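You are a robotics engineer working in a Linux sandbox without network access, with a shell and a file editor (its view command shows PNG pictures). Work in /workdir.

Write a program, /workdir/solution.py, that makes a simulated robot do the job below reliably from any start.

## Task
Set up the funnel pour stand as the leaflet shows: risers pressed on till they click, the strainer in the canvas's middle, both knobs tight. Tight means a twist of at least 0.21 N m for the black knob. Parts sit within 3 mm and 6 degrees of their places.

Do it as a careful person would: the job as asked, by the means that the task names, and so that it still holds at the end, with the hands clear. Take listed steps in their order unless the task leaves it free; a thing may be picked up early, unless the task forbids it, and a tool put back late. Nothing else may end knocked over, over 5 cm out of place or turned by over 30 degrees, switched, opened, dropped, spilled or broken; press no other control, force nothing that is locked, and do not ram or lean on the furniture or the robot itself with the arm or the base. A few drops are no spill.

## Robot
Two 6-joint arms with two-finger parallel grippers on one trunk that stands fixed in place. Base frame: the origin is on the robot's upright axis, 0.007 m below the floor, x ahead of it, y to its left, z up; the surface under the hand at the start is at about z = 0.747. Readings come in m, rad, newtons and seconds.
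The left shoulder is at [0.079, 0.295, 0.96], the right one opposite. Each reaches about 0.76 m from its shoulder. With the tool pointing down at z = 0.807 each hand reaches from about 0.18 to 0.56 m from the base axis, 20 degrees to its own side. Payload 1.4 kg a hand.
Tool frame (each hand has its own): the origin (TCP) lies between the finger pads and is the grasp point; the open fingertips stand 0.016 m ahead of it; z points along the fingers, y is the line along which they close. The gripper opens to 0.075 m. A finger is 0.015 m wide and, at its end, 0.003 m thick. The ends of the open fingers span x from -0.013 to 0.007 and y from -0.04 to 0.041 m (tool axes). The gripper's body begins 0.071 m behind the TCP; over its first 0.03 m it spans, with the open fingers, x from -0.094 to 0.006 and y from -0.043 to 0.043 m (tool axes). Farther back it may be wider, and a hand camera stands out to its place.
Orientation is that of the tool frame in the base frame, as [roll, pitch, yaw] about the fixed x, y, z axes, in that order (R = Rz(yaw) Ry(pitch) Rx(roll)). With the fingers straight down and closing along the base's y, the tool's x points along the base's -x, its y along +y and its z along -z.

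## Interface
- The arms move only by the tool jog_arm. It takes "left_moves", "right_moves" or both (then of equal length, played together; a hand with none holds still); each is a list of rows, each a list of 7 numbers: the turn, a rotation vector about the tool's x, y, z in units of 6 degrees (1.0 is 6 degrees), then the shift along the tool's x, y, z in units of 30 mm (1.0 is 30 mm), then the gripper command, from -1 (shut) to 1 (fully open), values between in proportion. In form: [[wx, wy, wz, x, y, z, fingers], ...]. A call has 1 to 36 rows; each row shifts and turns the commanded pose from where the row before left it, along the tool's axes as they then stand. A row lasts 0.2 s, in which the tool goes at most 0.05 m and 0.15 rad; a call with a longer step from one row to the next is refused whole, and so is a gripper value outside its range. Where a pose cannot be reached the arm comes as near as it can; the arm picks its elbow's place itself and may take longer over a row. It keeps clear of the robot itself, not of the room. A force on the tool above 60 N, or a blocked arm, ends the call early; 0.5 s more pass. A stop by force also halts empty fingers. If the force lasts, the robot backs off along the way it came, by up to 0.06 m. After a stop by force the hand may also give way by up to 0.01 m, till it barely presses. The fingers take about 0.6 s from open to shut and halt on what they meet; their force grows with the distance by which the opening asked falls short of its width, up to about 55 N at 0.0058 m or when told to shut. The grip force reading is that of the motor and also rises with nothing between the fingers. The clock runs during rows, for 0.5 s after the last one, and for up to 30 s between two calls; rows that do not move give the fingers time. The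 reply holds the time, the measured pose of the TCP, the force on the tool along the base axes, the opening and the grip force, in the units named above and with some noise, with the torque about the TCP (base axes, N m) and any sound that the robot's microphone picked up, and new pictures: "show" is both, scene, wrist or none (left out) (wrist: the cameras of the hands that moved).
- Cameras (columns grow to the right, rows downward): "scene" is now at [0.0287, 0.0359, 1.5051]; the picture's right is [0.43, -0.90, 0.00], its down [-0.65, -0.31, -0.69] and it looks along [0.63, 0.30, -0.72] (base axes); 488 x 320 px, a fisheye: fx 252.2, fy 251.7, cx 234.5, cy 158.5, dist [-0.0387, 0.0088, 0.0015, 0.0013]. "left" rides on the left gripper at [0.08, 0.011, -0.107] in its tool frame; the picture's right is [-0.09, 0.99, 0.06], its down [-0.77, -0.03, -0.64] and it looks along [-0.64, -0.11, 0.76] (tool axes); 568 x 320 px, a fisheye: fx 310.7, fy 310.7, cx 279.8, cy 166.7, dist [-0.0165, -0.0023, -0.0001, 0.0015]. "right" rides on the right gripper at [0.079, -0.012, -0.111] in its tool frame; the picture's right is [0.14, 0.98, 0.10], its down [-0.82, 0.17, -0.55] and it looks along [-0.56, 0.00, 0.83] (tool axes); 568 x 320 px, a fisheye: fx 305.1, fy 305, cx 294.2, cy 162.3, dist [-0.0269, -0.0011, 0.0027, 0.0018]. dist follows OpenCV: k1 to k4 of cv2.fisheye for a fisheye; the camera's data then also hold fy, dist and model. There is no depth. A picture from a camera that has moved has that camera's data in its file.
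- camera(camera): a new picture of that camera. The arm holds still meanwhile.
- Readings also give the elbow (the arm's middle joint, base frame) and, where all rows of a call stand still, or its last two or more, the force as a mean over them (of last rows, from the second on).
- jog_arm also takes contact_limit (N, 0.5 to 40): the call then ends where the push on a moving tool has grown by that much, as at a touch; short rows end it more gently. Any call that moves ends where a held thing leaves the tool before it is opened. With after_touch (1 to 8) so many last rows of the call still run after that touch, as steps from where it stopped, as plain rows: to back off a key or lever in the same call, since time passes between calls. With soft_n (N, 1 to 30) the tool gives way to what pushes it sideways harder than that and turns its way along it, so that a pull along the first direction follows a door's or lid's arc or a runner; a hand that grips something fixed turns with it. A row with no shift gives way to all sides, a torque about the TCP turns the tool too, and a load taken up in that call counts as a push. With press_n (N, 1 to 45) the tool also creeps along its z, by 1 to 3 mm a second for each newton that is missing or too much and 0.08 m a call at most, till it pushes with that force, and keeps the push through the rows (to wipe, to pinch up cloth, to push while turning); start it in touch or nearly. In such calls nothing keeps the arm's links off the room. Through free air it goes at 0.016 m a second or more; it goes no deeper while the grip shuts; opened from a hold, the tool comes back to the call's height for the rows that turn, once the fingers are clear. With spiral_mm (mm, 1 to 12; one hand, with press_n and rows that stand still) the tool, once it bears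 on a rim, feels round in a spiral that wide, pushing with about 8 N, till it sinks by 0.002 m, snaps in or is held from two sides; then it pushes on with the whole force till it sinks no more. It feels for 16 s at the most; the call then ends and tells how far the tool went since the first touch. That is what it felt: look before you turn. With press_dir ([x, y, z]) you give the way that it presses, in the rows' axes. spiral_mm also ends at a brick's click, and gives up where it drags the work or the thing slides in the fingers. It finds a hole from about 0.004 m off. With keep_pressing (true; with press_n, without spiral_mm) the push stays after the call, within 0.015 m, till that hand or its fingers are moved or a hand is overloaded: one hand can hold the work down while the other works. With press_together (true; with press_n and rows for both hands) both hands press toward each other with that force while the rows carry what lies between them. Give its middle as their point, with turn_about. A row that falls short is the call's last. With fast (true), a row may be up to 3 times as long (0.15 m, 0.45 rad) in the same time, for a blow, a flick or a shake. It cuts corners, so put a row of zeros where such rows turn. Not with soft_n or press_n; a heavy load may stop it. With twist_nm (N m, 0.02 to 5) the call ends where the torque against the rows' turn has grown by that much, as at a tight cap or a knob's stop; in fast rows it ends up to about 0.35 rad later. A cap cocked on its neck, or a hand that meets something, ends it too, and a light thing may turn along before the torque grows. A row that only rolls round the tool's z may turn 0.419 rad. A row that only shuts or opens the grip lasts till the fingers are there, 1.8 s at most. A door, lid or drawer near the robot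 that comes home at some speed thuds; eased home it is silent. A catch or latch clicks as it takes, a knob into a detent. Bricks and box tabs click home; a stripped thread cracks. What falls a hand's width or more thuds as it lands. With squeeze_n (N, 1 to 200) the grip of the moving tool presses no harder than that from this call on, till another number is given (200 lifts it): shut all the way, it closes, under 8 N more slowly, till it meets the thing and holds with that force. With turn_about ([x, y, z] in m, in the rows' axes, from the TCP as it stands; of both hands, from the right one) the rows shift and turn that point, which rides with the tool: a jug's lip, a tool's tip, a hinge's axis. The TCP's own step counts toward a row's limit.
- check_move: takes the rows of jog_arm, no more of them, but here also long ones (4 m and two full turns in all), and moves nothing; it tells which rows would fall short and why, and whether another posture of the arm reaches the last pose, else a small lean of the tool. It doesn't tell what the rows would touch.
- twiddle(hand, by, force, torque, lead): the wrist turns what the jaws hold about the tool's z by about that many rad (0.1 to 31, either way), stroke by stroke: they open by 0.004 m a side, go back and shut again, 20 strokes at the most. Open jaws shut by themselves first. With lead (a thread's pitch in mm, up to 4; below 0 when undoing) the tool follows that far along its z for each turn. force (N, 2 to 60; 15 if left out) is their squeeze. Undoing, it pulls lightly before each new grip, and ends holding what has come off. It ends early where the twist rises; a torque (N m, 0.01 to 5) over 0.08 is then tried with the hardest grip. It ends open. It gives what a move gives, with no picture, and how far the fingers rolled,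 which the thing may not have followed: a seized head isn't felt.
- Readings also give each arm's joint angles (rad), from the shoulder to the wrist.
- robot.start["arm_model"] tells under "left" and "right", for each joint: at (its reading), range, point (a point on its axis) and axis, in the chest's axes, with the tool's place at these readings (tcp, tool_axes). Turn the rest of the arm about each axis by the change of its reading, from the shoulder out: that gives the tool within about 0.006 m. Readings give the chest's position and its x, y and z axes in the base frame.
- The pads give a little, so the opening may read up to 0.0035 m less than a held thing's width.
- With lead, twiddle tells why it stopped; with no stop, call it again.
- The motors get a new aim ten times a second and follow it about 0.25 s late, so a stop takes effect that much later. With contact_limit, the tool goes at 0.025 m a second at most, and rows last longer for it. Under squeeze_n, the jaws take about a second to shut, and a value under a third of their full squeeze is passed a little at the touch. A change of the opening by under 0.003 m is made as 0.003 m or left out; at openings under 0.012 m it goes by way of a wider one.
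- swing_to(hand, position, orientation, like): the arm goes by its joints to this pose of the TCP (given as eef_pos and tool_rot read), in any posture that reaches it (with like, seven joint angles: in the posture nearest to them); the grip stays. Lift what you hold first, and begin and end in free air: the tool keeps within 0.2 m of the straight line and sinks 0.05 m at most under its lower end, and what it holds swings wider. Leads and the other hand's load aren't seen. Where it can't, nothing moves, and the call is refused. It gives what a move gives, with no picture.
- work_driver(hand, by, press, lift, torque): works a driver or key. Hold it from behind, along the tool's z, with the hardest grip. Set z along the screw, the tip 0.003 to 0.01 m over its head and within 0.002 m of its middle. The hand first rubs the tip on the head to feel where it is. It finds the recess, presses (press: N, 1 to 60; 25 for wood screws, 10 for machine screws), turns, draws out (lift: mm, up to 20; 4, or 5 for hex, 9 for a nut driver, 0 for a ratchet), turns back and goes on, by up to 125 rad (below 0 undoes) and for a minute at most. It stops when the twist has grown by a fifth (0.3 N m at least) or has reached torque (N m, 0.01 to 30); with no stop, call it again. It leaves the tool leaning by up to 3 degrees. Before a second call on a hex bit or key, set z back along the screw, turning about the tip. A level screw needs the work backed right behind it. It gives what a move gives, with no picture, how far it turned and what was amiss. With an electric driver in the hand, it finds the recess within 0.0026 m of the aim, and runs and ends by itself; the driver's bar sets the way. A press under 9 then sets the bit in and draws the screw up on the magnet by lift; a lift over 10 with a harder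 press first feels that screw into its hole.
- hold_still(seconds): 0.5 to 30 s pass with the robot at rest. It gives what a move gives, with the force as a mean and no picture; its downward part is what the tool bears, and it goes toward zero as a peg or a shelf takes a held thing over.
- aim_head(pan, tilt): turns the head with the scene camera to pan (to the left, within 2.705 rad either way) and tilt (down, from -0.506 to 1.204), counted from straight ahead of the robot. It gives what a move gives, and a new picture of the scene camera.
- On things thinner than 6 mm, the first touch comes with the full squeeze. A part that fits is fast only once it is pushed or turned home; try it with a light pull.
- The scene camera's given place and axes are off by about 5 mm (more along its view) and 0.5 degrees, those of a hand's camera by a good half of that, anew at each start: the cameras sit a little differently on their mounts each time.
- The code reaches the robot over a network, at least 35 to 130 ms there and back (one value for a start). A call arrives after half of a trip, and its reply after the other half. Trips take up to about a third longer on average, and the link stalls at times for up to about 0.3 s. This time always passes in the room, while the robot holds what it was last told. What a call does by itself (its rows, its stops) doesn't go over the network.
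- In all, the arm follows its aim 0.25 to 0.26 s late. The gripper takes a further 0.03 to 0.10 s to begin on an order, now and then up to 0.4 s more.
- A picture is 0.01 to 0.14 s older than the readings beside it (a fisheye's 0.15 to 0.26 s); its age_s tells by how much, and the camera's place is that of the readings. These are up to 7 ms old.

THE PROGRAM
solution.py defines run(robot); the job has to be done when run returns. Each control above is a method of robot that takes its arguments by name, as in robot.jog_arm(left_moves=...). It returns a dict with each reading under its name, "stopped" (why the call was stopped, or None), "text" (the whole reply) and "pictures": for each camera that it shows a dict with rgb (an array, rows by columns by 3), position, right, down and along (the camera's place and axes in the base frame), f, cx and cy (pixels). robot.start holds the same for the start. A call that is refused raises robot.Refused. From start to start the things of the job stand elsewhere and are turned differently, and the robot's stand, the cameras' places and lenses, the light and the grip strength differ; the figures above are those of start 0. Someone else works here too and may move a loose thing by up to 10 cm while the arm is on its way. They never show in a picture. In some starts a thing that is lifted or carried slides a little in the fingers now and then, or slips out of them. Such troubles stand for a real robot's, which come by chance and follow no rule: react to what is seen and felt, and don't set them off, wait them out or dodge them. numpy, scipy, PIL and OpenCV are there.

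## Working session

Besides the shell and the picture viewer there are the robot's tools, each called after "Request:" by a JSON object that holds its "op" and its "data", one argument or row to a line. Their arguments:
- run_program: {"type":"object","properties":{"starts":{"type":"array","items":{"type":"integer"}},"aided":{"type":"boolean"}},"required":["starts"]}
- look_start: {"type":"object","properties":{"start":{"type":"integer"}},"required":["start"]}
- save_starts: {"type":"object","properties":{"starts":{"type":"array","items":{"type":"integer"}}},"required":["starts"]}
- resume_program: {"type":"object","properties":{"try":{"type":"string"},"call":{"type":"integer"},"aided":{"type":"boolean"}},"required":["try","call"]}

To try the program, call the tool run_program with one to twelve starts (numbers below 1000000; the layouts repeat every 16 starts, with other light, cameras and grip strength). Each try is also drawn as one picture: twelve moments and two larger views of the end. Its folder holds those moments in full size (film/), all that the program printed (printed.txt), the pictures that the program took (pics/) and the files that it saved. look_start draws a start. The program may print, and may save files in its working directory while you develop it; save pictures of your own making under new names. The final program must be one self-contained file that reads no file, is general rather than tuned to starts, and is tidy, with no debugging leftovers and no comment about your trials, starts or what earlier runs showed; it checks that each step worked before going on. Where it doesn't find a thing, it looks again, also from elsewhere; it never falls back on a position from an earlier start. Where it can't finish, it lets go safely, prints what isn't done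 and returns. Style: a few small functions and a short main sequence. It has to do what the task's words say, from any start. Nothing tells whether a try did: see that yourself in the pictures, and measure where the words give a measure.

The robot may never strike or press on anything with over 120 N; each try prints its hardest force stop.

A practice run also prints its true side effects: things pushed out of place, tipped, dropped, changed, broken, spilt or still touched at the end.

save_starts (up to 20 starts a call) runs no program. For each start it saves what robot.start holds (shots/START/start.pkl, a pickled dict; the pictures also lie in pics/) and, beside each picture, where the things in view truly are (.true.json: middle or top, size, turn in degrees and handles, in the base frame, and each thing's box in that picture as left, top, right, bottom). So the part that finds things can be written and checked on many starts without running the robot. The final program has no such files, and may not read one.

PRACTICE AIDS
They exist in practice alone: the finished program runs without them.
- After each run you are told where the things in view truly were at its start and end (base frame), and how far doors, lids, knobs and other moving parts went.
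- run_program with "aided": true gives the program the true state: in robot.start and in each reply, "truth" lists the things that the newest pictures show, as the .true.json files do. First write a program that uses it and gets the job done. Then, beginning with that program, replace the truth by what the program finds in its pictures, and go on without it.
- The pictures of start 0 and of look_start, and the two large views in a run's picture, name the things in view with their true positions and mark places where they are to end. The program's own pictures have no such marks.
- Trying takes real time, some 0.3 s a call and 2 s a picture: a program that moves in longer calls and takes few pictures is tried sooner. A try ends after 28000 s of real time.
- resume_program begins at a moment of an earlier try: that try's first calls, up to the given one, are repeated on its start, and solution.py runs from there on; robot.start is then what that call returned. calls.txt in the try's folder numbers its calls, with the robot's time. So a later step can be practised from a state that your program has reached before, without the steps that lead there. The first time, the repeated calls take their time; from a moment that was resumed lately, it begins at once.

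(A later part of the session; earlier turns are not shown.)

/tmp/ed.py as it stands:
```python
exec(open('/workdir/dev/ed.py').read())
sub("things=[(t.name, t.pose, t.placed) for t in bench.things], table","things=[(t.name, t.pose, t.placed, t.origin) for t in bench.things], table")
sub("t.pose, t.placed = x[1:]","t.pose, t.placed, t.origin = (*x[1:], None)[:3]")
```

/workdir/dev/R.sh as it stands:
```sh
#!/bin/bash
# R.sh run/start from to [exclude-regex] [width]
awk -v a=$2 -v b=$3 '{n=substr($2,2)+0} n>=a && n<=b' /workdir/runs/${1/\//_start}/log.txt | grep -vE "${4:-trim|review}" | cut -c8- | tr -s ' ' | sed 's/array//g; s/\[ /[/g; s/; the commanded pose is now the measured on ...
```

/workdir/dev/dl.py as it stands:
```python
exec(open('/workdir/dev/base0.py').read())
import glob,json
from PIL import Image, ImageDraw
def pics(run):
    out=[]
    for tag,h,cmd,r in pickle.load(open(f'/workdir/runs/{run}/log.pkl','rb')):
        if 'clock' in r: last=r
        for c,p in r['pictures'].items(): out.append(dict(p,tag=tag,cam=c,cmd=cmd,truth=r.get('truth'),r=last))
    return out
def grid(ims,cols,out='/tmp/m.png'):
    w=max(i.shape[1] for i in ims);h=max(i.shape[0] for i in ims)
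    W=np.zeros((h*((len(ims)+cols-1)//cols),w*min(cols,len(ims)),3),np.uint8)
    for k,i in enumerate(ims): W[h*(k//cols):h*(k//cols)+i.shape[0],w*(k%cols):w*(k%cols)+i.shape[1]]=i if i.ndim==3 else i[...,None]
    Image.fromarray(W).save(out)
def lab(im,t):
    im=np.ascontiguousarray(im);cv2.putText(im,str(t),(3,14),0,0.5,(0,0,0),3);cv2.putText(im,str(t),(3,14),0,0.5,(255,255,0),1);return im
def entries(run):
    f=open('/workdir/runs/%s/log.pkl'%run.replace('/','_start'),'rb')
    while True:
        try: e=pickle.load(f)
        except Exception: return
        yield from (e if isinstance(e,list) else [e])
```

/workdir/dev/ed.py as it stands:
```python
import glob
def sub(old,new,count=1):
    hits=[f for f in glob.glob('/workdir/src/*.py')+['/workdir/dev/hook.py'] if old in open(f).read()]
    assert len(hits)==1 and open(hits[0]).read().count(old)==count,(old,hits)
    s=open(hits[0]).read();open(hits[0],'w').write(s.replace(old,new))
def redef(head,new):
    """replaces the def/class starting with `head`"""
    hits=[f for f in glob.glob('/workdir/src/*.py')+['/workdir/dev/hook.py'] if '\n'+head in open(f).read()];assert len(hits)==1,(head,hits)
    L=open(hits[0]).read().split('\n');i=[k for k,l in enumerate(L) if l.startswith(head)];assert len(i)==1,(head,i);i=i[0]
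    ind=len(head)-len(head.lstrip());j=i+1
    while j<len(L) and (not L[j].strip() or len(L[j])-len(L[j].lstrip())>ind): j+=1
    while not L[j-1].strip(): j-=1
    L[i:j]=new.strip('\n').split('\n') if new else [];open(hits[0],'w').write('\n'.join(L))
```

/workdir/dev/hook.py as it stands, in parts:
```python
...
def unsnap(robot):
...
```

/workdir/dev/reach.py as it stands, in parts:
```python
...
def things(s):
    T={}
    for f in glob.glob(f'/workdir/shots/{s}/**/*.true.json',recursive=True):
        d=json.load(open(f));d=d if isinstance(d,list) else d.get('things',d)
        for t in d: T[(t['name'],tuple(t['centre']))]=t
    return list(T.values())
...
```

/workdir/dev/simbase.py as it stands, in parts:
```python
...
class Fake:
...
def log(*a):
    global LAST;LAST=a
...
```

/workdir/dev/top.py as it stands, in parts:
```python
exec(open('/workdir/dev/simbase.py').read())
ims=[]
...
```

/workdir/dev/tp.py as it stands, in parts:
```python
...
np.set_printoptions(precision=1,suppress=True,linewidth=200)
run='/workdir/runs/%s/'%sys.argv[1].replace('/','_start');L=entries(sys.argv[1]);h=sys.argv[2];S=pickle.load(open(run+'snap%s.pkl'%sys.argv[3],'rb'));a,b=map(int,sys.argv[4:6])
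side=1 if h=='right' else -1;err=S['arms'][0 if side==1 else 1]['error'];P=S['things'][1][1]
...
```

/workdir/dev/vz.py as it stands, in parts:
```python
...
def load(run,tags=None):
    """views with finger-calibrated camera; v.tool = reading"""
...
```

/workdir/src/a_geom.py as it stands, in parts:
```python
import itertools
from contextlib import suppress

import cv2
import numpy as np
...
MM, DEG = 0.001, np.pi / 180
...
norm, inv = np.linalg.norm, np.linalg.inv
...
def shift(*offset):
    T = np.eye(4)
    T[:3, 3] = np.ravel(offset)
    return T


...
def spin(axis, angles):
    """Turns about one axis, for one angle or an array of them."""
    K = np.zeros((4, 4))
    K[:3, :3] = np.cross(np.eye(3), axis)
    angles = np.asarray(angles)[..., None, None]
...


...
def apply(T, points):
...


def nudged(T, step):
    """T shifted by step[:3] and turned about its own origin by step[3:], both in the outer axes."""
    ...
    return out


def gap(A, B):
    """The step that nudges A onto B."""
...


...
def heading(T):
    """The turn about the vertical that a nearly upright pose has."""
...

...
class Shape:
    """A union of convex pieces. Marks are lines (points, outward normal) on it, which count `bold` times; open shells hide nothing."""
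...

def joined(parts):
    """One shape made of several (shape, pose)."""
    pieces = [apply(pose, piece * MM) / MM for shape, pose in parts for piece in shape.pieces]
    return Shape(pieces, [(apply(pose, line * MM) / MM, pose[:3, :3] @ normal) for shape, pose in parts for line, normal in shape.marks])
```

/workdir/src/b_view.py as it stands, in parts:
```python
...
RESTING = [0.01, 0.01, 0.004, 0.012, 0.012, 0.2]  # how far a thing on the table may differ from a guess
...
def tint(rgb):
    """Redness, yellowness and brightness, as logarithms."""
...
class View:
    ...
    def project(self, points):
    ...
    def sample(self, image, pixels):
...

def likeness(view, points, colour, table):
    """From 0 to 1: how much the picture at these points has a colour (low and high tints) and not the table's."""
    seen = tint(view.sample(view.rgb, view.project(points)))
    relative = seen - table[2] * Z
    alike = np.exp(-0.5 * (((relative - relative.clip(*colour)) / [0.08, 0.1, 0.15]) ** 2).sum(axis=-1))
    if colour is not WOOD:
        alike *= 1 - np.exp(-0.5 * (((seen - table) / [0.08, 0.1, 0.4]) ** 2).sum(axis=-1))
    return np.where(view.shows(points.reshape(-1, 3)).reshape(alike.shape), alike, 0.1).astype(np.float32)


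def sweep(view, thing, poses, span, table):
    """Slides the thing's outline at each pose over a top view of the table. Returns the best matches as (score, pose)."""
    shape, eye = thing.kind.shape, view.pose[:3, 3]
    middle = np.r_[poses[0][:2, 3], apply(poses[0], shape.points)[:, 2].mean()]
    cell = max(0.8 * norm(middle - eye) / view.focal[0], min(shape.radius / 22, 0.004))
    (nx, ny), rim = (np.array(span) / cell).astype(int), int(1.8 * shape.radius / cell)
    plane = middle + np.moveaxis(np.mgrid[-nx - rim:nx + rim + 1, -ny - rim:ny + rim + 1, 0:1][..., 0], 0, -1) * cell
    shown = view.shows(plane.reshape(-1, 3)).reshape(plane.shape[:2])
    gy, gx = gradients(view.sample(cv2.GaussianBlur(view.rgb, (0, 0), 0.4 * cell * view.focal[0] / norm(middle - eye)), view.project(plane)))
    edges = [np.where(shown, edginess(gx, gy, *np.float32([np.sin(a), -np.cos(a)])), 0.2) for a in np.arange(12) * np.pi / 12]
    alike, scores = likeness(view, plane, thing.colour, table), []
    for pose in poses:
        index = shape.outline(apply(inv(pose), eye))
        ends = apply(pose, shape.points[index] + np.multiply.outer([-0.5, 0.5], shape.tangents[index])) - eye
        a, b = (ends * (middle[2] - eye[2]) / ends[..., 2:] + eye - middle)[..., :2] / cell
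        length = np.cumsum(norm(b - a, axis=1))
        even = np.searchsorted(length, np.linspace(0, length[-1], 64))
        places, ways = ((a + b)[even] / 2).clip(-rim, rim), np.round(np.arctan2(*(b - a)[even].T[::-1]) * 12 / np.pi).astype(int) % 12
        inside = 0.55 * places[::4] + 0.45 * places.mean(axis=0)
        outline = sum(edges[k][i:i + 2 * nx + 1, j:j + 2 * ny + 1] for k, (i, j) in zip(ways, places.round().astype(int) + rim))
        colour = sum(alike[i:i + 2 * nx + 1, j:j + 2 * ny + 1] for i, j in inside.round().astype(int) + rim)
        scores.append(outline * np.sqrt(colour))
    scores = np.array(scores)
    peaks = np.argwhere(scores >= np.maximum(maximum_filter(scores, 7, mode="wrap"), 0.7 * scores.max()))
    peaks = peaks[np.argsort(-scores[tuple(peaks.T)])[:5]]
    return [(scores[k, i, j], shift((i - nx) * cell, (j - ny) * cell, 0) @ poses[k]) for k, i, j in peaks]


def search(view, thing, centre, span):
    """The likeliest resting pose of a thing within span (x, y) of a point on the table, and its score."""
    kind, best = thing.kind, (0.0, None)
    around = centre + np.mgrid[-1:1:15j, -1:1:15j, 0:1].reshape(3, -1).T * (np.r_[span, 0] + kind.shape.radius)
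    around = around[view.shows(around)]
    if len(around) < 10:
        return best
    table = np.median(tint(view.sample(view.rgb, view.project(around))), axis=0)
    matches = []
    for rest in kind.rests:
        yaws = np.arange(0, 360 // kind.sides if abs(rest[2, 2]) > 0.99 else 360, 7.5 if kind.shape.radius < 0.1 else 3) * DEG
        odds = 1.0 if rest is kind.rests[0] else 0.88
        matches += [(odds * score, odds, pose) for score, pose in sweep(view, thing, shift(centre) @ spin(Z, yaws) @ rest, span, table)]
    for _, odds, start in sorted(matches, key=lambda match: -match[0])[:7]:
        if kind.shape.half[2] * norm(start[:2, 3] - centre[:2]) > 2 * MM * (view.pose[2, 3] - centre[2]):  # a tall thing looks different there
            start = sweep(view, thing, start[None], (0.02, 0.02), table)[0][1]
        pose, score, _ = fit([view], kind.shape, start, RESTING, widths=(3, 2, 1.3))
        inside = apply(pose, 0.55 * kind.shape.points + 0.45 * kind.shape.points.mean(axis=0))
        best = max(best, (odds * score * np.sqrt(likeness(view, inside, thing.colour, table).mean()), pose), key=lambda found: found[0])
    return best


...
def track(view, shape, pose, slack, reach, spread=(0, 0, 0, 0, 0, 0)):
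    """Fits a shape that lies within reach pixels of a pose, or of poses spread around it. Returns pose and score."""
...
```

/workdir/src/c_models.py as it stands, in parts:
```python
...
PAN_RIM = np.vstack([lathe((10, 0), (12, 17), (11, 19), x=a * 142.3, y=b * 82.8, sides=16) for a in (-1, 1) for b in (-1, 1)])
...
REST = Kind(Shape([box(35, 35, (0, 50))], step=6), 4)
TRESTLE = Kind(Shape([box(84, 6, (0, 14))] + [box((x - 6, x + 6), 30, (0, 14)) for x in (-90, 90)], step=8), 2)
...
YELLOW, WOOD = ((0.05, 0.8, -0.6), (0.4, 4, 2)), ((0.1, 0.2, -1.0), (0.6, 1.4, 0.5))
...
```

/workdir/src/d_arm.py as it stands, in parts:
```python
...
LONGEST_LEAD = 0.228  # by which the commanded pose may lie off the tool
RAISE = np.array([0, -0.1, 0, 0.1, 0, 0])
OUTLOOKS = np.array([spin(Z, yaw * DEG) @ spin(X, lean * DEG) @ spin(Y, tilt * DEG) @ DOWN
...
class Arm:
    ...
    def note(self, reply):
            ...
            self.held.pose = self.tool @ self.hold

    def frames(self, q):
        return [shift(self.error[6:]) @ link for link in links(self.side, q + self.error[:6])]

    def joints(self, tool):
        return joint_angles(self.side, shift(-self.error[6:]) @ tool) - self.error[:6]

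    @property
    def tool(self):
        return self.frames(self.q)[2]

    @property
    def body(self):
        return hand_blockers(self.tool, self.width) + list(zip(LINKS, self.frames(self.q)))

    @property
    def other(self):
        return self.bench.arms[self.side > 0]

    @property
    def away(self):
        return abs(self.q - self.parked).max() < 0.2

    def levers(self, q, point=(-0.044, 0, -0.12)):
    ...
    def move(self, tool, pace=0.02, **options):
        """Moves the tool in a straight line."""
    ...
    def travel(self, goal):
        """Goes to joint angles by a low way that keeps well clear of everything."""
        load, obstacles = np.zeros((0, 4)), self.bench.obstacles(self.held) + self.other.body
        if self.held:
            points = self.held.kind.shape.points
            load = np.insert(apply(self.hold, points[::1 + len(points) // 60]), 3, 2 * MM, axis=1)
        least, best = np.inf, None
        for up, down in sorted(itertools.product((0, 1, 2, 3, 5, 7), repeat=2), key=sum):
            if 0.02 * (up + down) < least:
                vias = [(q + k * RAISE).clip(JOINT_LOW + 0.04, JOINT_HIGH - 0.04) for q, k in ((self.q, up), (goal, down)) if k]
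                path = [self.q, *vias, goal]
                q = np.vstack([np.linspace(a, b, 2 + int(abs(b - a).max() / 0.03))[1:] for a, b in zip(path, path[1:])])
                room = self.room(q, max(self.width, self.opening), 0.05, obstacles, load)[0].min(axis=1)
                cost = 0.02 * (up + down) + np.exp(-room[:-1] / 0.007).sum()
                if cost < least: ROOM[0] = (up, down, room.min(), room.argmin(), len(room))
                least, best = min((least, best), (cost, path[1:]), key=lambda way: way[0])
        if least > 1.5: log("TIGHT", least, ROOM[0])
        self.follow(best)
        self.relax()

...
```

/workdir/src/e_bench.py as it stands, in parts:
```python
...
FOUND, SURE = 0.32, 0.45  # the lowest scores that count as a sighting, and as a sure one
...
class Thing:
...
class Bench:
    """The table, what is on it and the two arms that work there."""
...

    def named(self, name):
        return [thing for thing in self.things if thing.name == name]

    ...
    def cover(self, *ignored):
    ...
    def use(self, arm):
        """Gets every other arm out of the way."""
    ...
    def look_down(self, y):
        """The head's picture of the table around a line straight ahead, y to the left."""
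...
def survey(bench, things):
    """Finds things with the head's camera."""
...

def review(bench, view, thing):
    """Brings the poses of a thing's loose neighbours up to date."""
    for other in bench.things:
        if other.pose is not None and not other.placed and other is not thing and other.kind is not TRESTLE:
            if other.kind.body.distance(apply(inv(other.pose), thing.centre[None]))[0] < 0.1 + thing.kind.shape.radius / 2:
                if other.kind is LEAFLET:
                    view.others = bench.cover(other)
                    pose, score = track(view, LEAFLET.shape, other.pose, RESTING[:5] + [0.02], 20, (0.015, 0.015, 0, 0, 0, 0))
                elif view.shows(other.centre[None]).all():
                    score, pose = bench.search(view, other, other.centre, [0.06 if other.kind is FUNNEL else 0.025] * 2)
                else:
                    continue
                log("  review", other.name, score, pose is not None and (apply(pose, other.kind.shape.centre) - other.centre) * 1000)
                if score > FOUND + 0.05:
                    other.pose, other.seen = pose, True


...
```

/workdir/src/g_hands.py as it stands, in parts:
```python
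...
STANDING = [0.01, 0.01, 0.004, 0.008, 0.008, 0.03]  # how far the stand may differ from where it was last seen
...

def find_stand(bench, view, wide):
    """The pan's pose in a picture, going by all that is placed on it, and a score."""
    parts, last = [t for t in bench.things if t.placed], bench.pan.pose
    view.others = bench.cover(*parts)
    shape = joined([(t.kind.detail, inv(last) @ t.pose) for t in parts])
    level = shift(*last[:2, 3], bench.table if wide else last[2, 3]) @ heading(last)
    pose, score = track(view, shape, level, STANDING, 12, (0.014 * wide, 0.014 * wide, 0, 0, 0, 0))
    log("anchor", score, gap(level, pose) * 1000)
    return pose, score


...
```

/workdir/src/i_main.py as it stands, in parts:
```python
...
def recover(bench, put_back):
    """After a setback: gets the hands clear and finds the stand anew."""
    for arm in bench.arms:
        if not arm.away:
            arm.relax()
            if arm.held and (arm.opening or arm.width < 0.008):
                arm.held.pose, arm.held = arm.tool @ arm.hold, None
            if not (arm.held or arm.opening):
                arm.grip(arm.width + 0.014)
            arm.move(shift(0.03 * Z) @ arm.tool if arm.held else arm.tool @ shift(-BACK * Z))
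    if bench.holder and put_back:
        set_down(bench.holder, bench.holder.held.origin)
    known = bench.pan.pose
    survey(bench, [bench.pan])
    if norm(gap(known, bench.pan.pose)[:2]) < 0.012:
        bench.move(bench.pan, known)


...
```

```bash
cd /workdir && python3 - <<'E'
exec(open('dev/ed.py').read())
sub("RAISE = np.array([0, -0.1, 0, 0.1, 0, 0])","RAISES = np.array([(0, -0.1, 0, 0.1, 0, 0), (0, 0, -0.12, 0.12, 0, 0)])  # the hand is lifted by the shoulder or by the elbow")
sub("""        for up, down in sorted(itertools.product((0, 1, 2, 3, 5, 7), repeat=2), key=sum):
""","""        for (up, down), rise in itertools.product(sorted(itertools.product((0, 1, 2, 3, 5, 7), repeat=2), key=sum), RAISES):
""")
sub("(q + k * RAISE)","(q + k * rise)")
redef('def joined(','''
def joined(parts, shells=()):
    """One shape made of several (shape, pose)."""
    pieces = [apply(pose, piece * MM) / MM for shape, pose in parts for piece in shape.pieces]
    marks = [(apply(pose, line * MM) / MM, pose[:3, :3] @ normal) for shape, pose in parts for line, normal in shape.marks]
    return Shape(pieces, marks, shells)
''')
sub("""    def named(self, name):""","""    @property
    def placed(self):
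        return [thing for thing in self.things if thing.placed]

    def stand(self, *shells):
        \"\"\"The pan's fittings and all that is placed on them, as one shape.\"\"\"
        return joined([(thing.kind.detail, inv(self.pan.pose) @ thing.pose) for thing in self.placed], shells)

    def named(self, name):""")
redef('def find_stand(','''
def find_stand(bench, view, wide):
    """The pan's pose in a hand's picture, going by all that is placed on it, and a score."""
    last, view.others = bench.pan.pose, bench.cover(*bench.placed)
    level = shift(*last[:2, 3], bench.table if wide else last[2, 3]) @ heading(last)
    pose, score = track(view, bench.stand(), level, STANDING, 12, (0.014 * wide, 0.014 * wide, 0, 0, 0, 0))
    log("anchor", score, gap(level, pose) * 1000)
    return pose, score
''')
sub("""    known = bench.pan.pose
    survey(bench, [bench.pan])
    if norm(gap(known, bench.pan.pose)[:2]) < 0.012:
        bench.move(bench.pan, known)
""","""    survey_stand(bench)
""")
sub('''def review(bench''','''def survey_stand(bench):
    """Looks with the head whether the stand has been moved, and if so, where to."""
    bench.use(None)
    last, shape = shift(*bench.pan.pose[:2, 3], bench.table) @ heading(bench.pan.pose), bench.stand(PAN_RIM)
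    view = bench.look_down(last[1, 3])
    view.others = bench.cover(*bench.placed)
    guesses = [pose for _, pose in sweep(view, shape, last @ spin(Z, np.arange(-45, 46, 3) * DEG), (0.12, 0.12), lambda points: 1 + 0 * points[..., 0])]
    pose, score = max((track(view, shape, guess, RESTING, 6) for guess in (last, *guesses)), key=lambda found: found[1])
    moved = score > FOUND and norm(gap(last, pose) * [1, 1, 0, 0, 0, 0.15]) > 0.012
    log("stand", score, track(view, shape, last, RESTING, 6)[1], gap(last, pose) * 1000, moved)
    bench.move(bench.pan, shift(*pose[:2, 3], bench.table) @ heading(pose) if moved else last)
    return moved


def review(bench''')
sub('''def sweep(view, thing, poses, span, table):
    """Slides the thing's outline at each pose over a top view of the table. Returns the best matches as (score, pose)."""
    shape, eye = thing.kind.shape, view.pose[:3, 3]
''','''def sweep(view, shape, poses, span, coloured):
    """Slides a shape's outline at each pose over a top view of the table. Returns the best matches as (score, pose)."""
    eye = view.pose[:3, 3]
''')
sub("likeness(view, plane, thing.colour, table), []","coloured(plane), []")
sub("""    table = np.median(tint(view.sample(view.rgb, view.project(around))), axis=0)
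""","""    coloured = partial(likeness, view, thing.colour, np.median(tint(view.sample(view.rgb, view.project(around))), axis=0))
""")
sub("def likeness(view, points, colour, table):","def likeness(view, colour, table, points):")
sub("sweep(view, thing, shift(centre) @ spin(Z, yaws) @ rest, span, table)","sweep(view, kind.shape, shift(centre) @ spin(Z, yaws) @ rest, span, coloured)")
sub("sweep(view, thing, start[None], (0.02, 0.02), table)","sweep(view, kind.shape, start[None], (0.02, 0.02), coloured)")
sub("likeness(view, inside, thing.colour, table)","coloured(inside)")
sub("from contextlib import suppress\n","from contextlib import suppress\nfrom functools import partial\n")
E
sed -n 58,70p dev/vz.py; cat dev/reach.py | head -8
cat > dev/unsnap.py <<'E'
exec(open('/workdir/dev/simbase.py').read())
import re
def benchat(run,call):
    """the bench as at the last snapshot before a call, with the arms as they stood at the call"""
    d='/workdir/runs/'+run.replace('/','_start');n=max(int(f.split('snap')[1][:-4]) for f in glob.glob(d+'/snap*.pkl') if int(f.split('snap')[1][:-4])<=call)
    S=pickle.load(open(f'{d}/snap{n}.pkl','rb'));b=Bench(Fake(0));b.things += [Thing('support', k, WOOD) for k in (REST, TRESTLE)]
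    for t, x in zip(b.things, S['things']): t.pose, t.placed, t.origin = (*x[1:], None)[:3]
    b.table,b.top,b.head_error=S['table'],S['top'],S['off']
    for a,dd in zip(b.arms,S['arms']): a.__dict__.update(dd); a.held = a.held and b.things[a.held]
    return b
E
cat > /tmp/t.py <<'E'
exec(open('/workdir/dev/unsnap.py').read())
rng=np.random.default_rng(0)
for run,lo in (('052/11',630),('052/6',1600),('052/15',1521),('052/15',1672),('052/10',194),('052/7',645),('052/2',251),('052/10',2122)):
    e=next(e for e in entries(run) if e['i']>lo and e['n']=='aim_head')
    o=[]
    for k in range(5):
        b=benchat(run,e['i']);P=b.pan.pose
        for a in b.arms:a.held=None;a.note(e['r'])
        b.use=lambda a:0;b.robot.aim_head=lambda **k:e['r']
        if k: a=rng.uniform(0,7);b.move(b.pan,nudged(P,np.r_[.1*k/4*np.cos(a),.1*k/4*np.sin(a),0,0,0,rng.uniform(-.6,.6)]))
        t=time.time();survey_stand(b);o.append('%.2f/%.2f %.0fmm %.0f'%(LAST[1],LAST[2],norm(gap(P,b.pan.pose)[:2])*1000,gap(P,b.pan.pose)[5]/DEG))
    print(run,*o,'%.1fs'%(time.time()-t),sep=' | ')
E
python3 /tmp/t.py
```

```text
            v.blockers=hand_blockers(v.tool,p['r'][h+'_gripper_width'])
            if tags is None or p['tag'] in tags: out.append(v)
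    return out,P[0]['truth']

def looks(run,tag=None,only=None):
    out=[]
    for e in entries(run):
        if 'pose' in e and (tag is None or e['tag']==tag) and (only is None or e['i'] in only):
            h=e['k']['camera'];v=View(e['r']['pictures'][h]);v.given=v.pose;v.pose=e['pose'];v.h=h;v.e=e;v.tag=e['tag'];v.i=e['i'];v.truth=e['r'].get('truth');v.blockers=hand_blockers(e['tool'],e['width']);out.append(v)
    return out
def true_pose(t, kind):
    return shift(t['centre']) @ spin(Z, (t['yaw'] + (180 if kind is POST else 0)) * DEG) @ spin(Y, t['tilt'] * DEG) @ shift(-kind.shape.centre[2] * Z)
exec(open('/workdir/dev/vz.py').read())
def things(s):
    T={}
    for f in glob.glob(f'/workdir/shots/{s}/**/*.true.json',recursive=True):
        d=json.load(open(f));d=d if isinstance(d,list) else d.get('things',d)
        for t in d: T[(t['name'],tuple(t['centre']))]=t
    return list(T.values())
def ok(side,T): return np.isfinite(strain(joint_angles(side,T)))
052/11 | 0.56/0.56 0mm -0 | 0.57/0.57 0mm -0 | 0.56/0.15 1mm -0 | 0.56/0.17 1mm -0 | 0.56/0.16 1mm -0 | 0.7s
052/6 | 0.50/0.50 0mm -0 | 0.49/0.23 5mm 0 | 0.49/0.21 5mm 0 | 0.49/0.20 5mm 0 | 0.49/0.22 5mm 0 | 1.1s
052/15 | 0.53/0.53 0mm 0 | 0.53/0.53 3mm 0 | 0.53/0.29 3mm 0 | 0.53/0.18 2mm 0 | 0.53/0.26 3mm 0 | 1.2s
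052/15 | 0.53/0.53 0mm -0 | 0.53/0.53 5mm -0 | 0.53/0.18 5mm -0 | 0.53/0.26 5mm -0 | 0.52/0.21 5mm -0 | 2.2s
052/10 | 0.57/0.57 0mm 0 | 0.57/0.57 4mm -0 | 0.57/0.37 4mm -0 | 0.57/0.17 4mm -0 | 0.57/0.18 4mm -0 | 0.4s
052/7 | 0.49/0.49 0mm -0 | 0.49/0.47 1mm -0 | 0.47/0.41 1mm -0 | 0.48/0.15 2mm -0 | 0.49/0.28 2mm -0 | 0.7s
052/2 | 0.53/0.53 0mm -0 | 0.53/0.19 1mm -0 | 0.54/0.20 1mm -0 | 0.54/0.16 1mm -0 | 0.53/0.12 1mm -0 | 0.4s
052/10 | 0.51/0.51 0mm 0 | 0.51/0.43 2mm -0 | 0.51/0.19 2mm -0 | 0.51/0.18 2mm 0 | 0.51/0.21 2mm -0 | 2.2s
```

```bash
cd /workdir && dev/R.sh 052/0 84 336 "review|anchor|side|cross|hold|refit|watch|slant" 150 | awk '/trim/{n++;next} {if(n)printf("(%d trims) ",n); n=0; print}' | cut -c1-150 | head -70
```

```text
#85 locate riser 0.530 (([0.1, 0. , 0.1]), ([-0.1, -1. , 0. ]))
#85 plan riser take [0. 0.] put [26.7 0. ] total 14.268 spot 83 arm 0 grip 30 0.000 [-0. -0. -1.] [0. -0. -1.] [0.4 -0.3 0.8]
(6 trims) #101 table 1.178 -2.578
(2 trims) #103 at grasp [0.1 0. 0.9 5.6 -14.1 -0.6]
#104 gripped 0.030 0.029
#106 plan riser take [0. inf] put [26.7 0. ] total 14.268 spot 83 arm 0 grip 39 0.000 [0. 0. -1.] [-0. 0. -1.] [0.4 -0.3 0.8]
(8 trims) #124 locate riser 0.514 (([-4.6, 1.8, 6. ]), ([-0.5, 0.9, -0. ]))
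#124 plan riser take [0. 8.3] put [26.7 0. ] total 8.274 spot 26 arm 0 grip 24 0.595 [0.4 -0.6 -0.7] [0.1 -0.5 -0.9] [0.3 -0.1 0.8]
(1 trims) #133 at grasp [-0.4 0.2 -0.9 -3.2 2.5 5. ]
#134 gripped 0.030 0.029
#136 plan riser take [0. inf] put [26.7 0. ] total 7.676 spot 26 arm 0 grip 39 0.000 [0.3 -0.6 -0.7] [0.1 -0.5 -0.9] [0.3 -0.1 0.8]
(6 trims) #152 locate riser 0.374 (([-2.6, 8.9, -0.5]), ([0., -0., 1.]))
#155 locate riser 0.360 (([-2., -0., -0.]), ([0., -0., 1.]))
#158 locate riser 0.283 (([0.8, 0.8, -0. ]), ([-0., -0., 1.]))
#161 hunt riser [0.3 -0. 0.7] 0.258 [0.3 -0.1 0.7]
#164 hunt riser [0.3 -0.2 0.7] 0.444 [0.3 -0.1 0.7]
#167 hunt riser [0.3 0.2 0.7] 0.109 [0.5 0.3 0.7]
#170 hunt riser [0.6 -0. 0.7] 0.142 [0.5 -0.1 0.7]
#173 hunt riser [0.6 -0.2 0.7] 0.143 [0.6 -0.2 0.7]
#176 hunt riser [0.6 0.2 0.7] 0.127 [0.5 0.3 0.8]
#179 hunt riser [0.3 0.5 0.7] 0.094 [0.4 0.4 0.7]
#185 hunt riser [0.6 0.5 0.7] 0.076 [0.8 0.4 0.8]
#188 locate riser 0.552 (([6.1, -0.7, 1.1]), ([0., 0., 1.]))
#188 plan riser take [0. 0.] put [26.7 0. ] total 0.048 spot 0 arm 1 grip 18 0.000 [-0. -0. -1.] [0. 0. -1.] [0.5 0.2 0.8]
(1 trims) #197 at grasp [0.2 -0. 0.7 4.7 1.8 1. ]
#198 gripped 0.030 0.029
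#200 plan riser take [inf 0.] put [26.7 0. ] total 0.095 spot 0 arm 1 grip 39 0.000 [-0. -0. -1.] [-0. 0. -1.] [0.5 0.2 0.8]
#206 line [-1.7 8.9 45.3 39.2 -2.2 4.5]
(2 trims) #210 line [0.6 0.7 19.6 -7.6 -8.3 0.4]
(6 trims) #216 felt [0. 0. 0.] [-0.1 1.8 9.3 -9.1 -6.6 -0.1] TRUE [43.8 43.2 18.5] tilt 0 yaw -144 ERR [-1.9 0.8 -0.7]
(9 trims) #228 felt [0. 0. 0.] [0.3 1.9 10.6 -13.9 0.7 0.1] TRUE [42.8 43.3 18.5] tilt 1 yaw -144 ERR [-0.4 0.9 0.6]
(7 trims) #238 felt [1.5 0.8 0. ] [0.2 3.6 10. -19.1 -0.1 -3.4] TRUE [42.8 45.3 18.5] tilt 1 yaw -144 ERR [-0.6 0.7 0. ]
(8 trims) #249 felt [-1.5 -0.8 0. ] [1.2 -0.1 10.3 -0.3 -6.2 -3.3] TRUE [44.7 41.2 18.5] tilt 0 yaw -144 ERR [-1.7 0.7 0.3]
(13 trims) #265 felt [1.5 -0.9 0. ] [1.3 3.3 10.1 -2.7 11.6 3.4] TRUE [44.8 45.2 18.5] tilt 1 yaw -144 ERR [-1.3 0.2 0.1]
(9 trims) #277 felt [-1.5 0.8 0. ] [-0.2 0.3 10.2 -27.8 24.4 -0.3] TRUE [42.8 43.3 18.5] tilt 2 yaw -144 ERR [-0.5 -0.4 0.2]
(8 trims) #288 felt [-0. -1.7 0. ] [2.2 0.5 9.2 -5.7 2.9 -6.3] TRUE [44.7 42.2 18.5] tilt 1 yaw -145 ERR [-0.5 0.4 -0.8]
(7 trims) #298 felt [0. 1.7 0. ] [-0.7 2.1 11. -12.2 23.1 3.3] TRUE [41.8 44.3 18.5] tilt 2 yaw -144 ERR [-0. 0. 1.]
(9 trims) #310 felt [3. 1.2 0. ] [-0.9 4. 10.5 -12.5 21.2 -2.7] TRUE [41.8 46.3 18.5] tilt 2 yaw -144 ERR [-0.3 -0.1 0.5]
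(13 trims) #326 felt [-3. 1.2 0. ] [-0.2 -0.9 0.4 -2.7 8.2 -5. ] TRUE [42.7 41.3 8.5] tilt 1 yaw -145 ERR [-0.8 -0.1 0.4]
#327 push 6 [-0.2 -0.6 0.6 -1.9 8.1 -5. ]
#328 push 12 [-0.3 -1.2 -0.3 -4.2 8.6 -5. ]
#329 > jog_arm left hand out of reach, approached as far as the arm can: row 2 (row 2: the arm would meet the other arm; short by 0.016 m and 0.035 ra
#330 push 20 [-0.4 -1. -0.3 -3.2 9.3 -5. ]
#331 > jog_arm left hand out of reach, approached as far as the arm can: row 5 (row 5: the arm would meet the other arm; short by 0.019 m and 0.052 ra
#332 push 28 [-0.4 -1.2 -1.6 -3.2 8.5 -5.6]
#336 DONE riser TRUE [42.7 41.3 7.5] tilt 0 yaw -145 ERR [-0.7 0.7 1. ]
#336 SNAP riser
```

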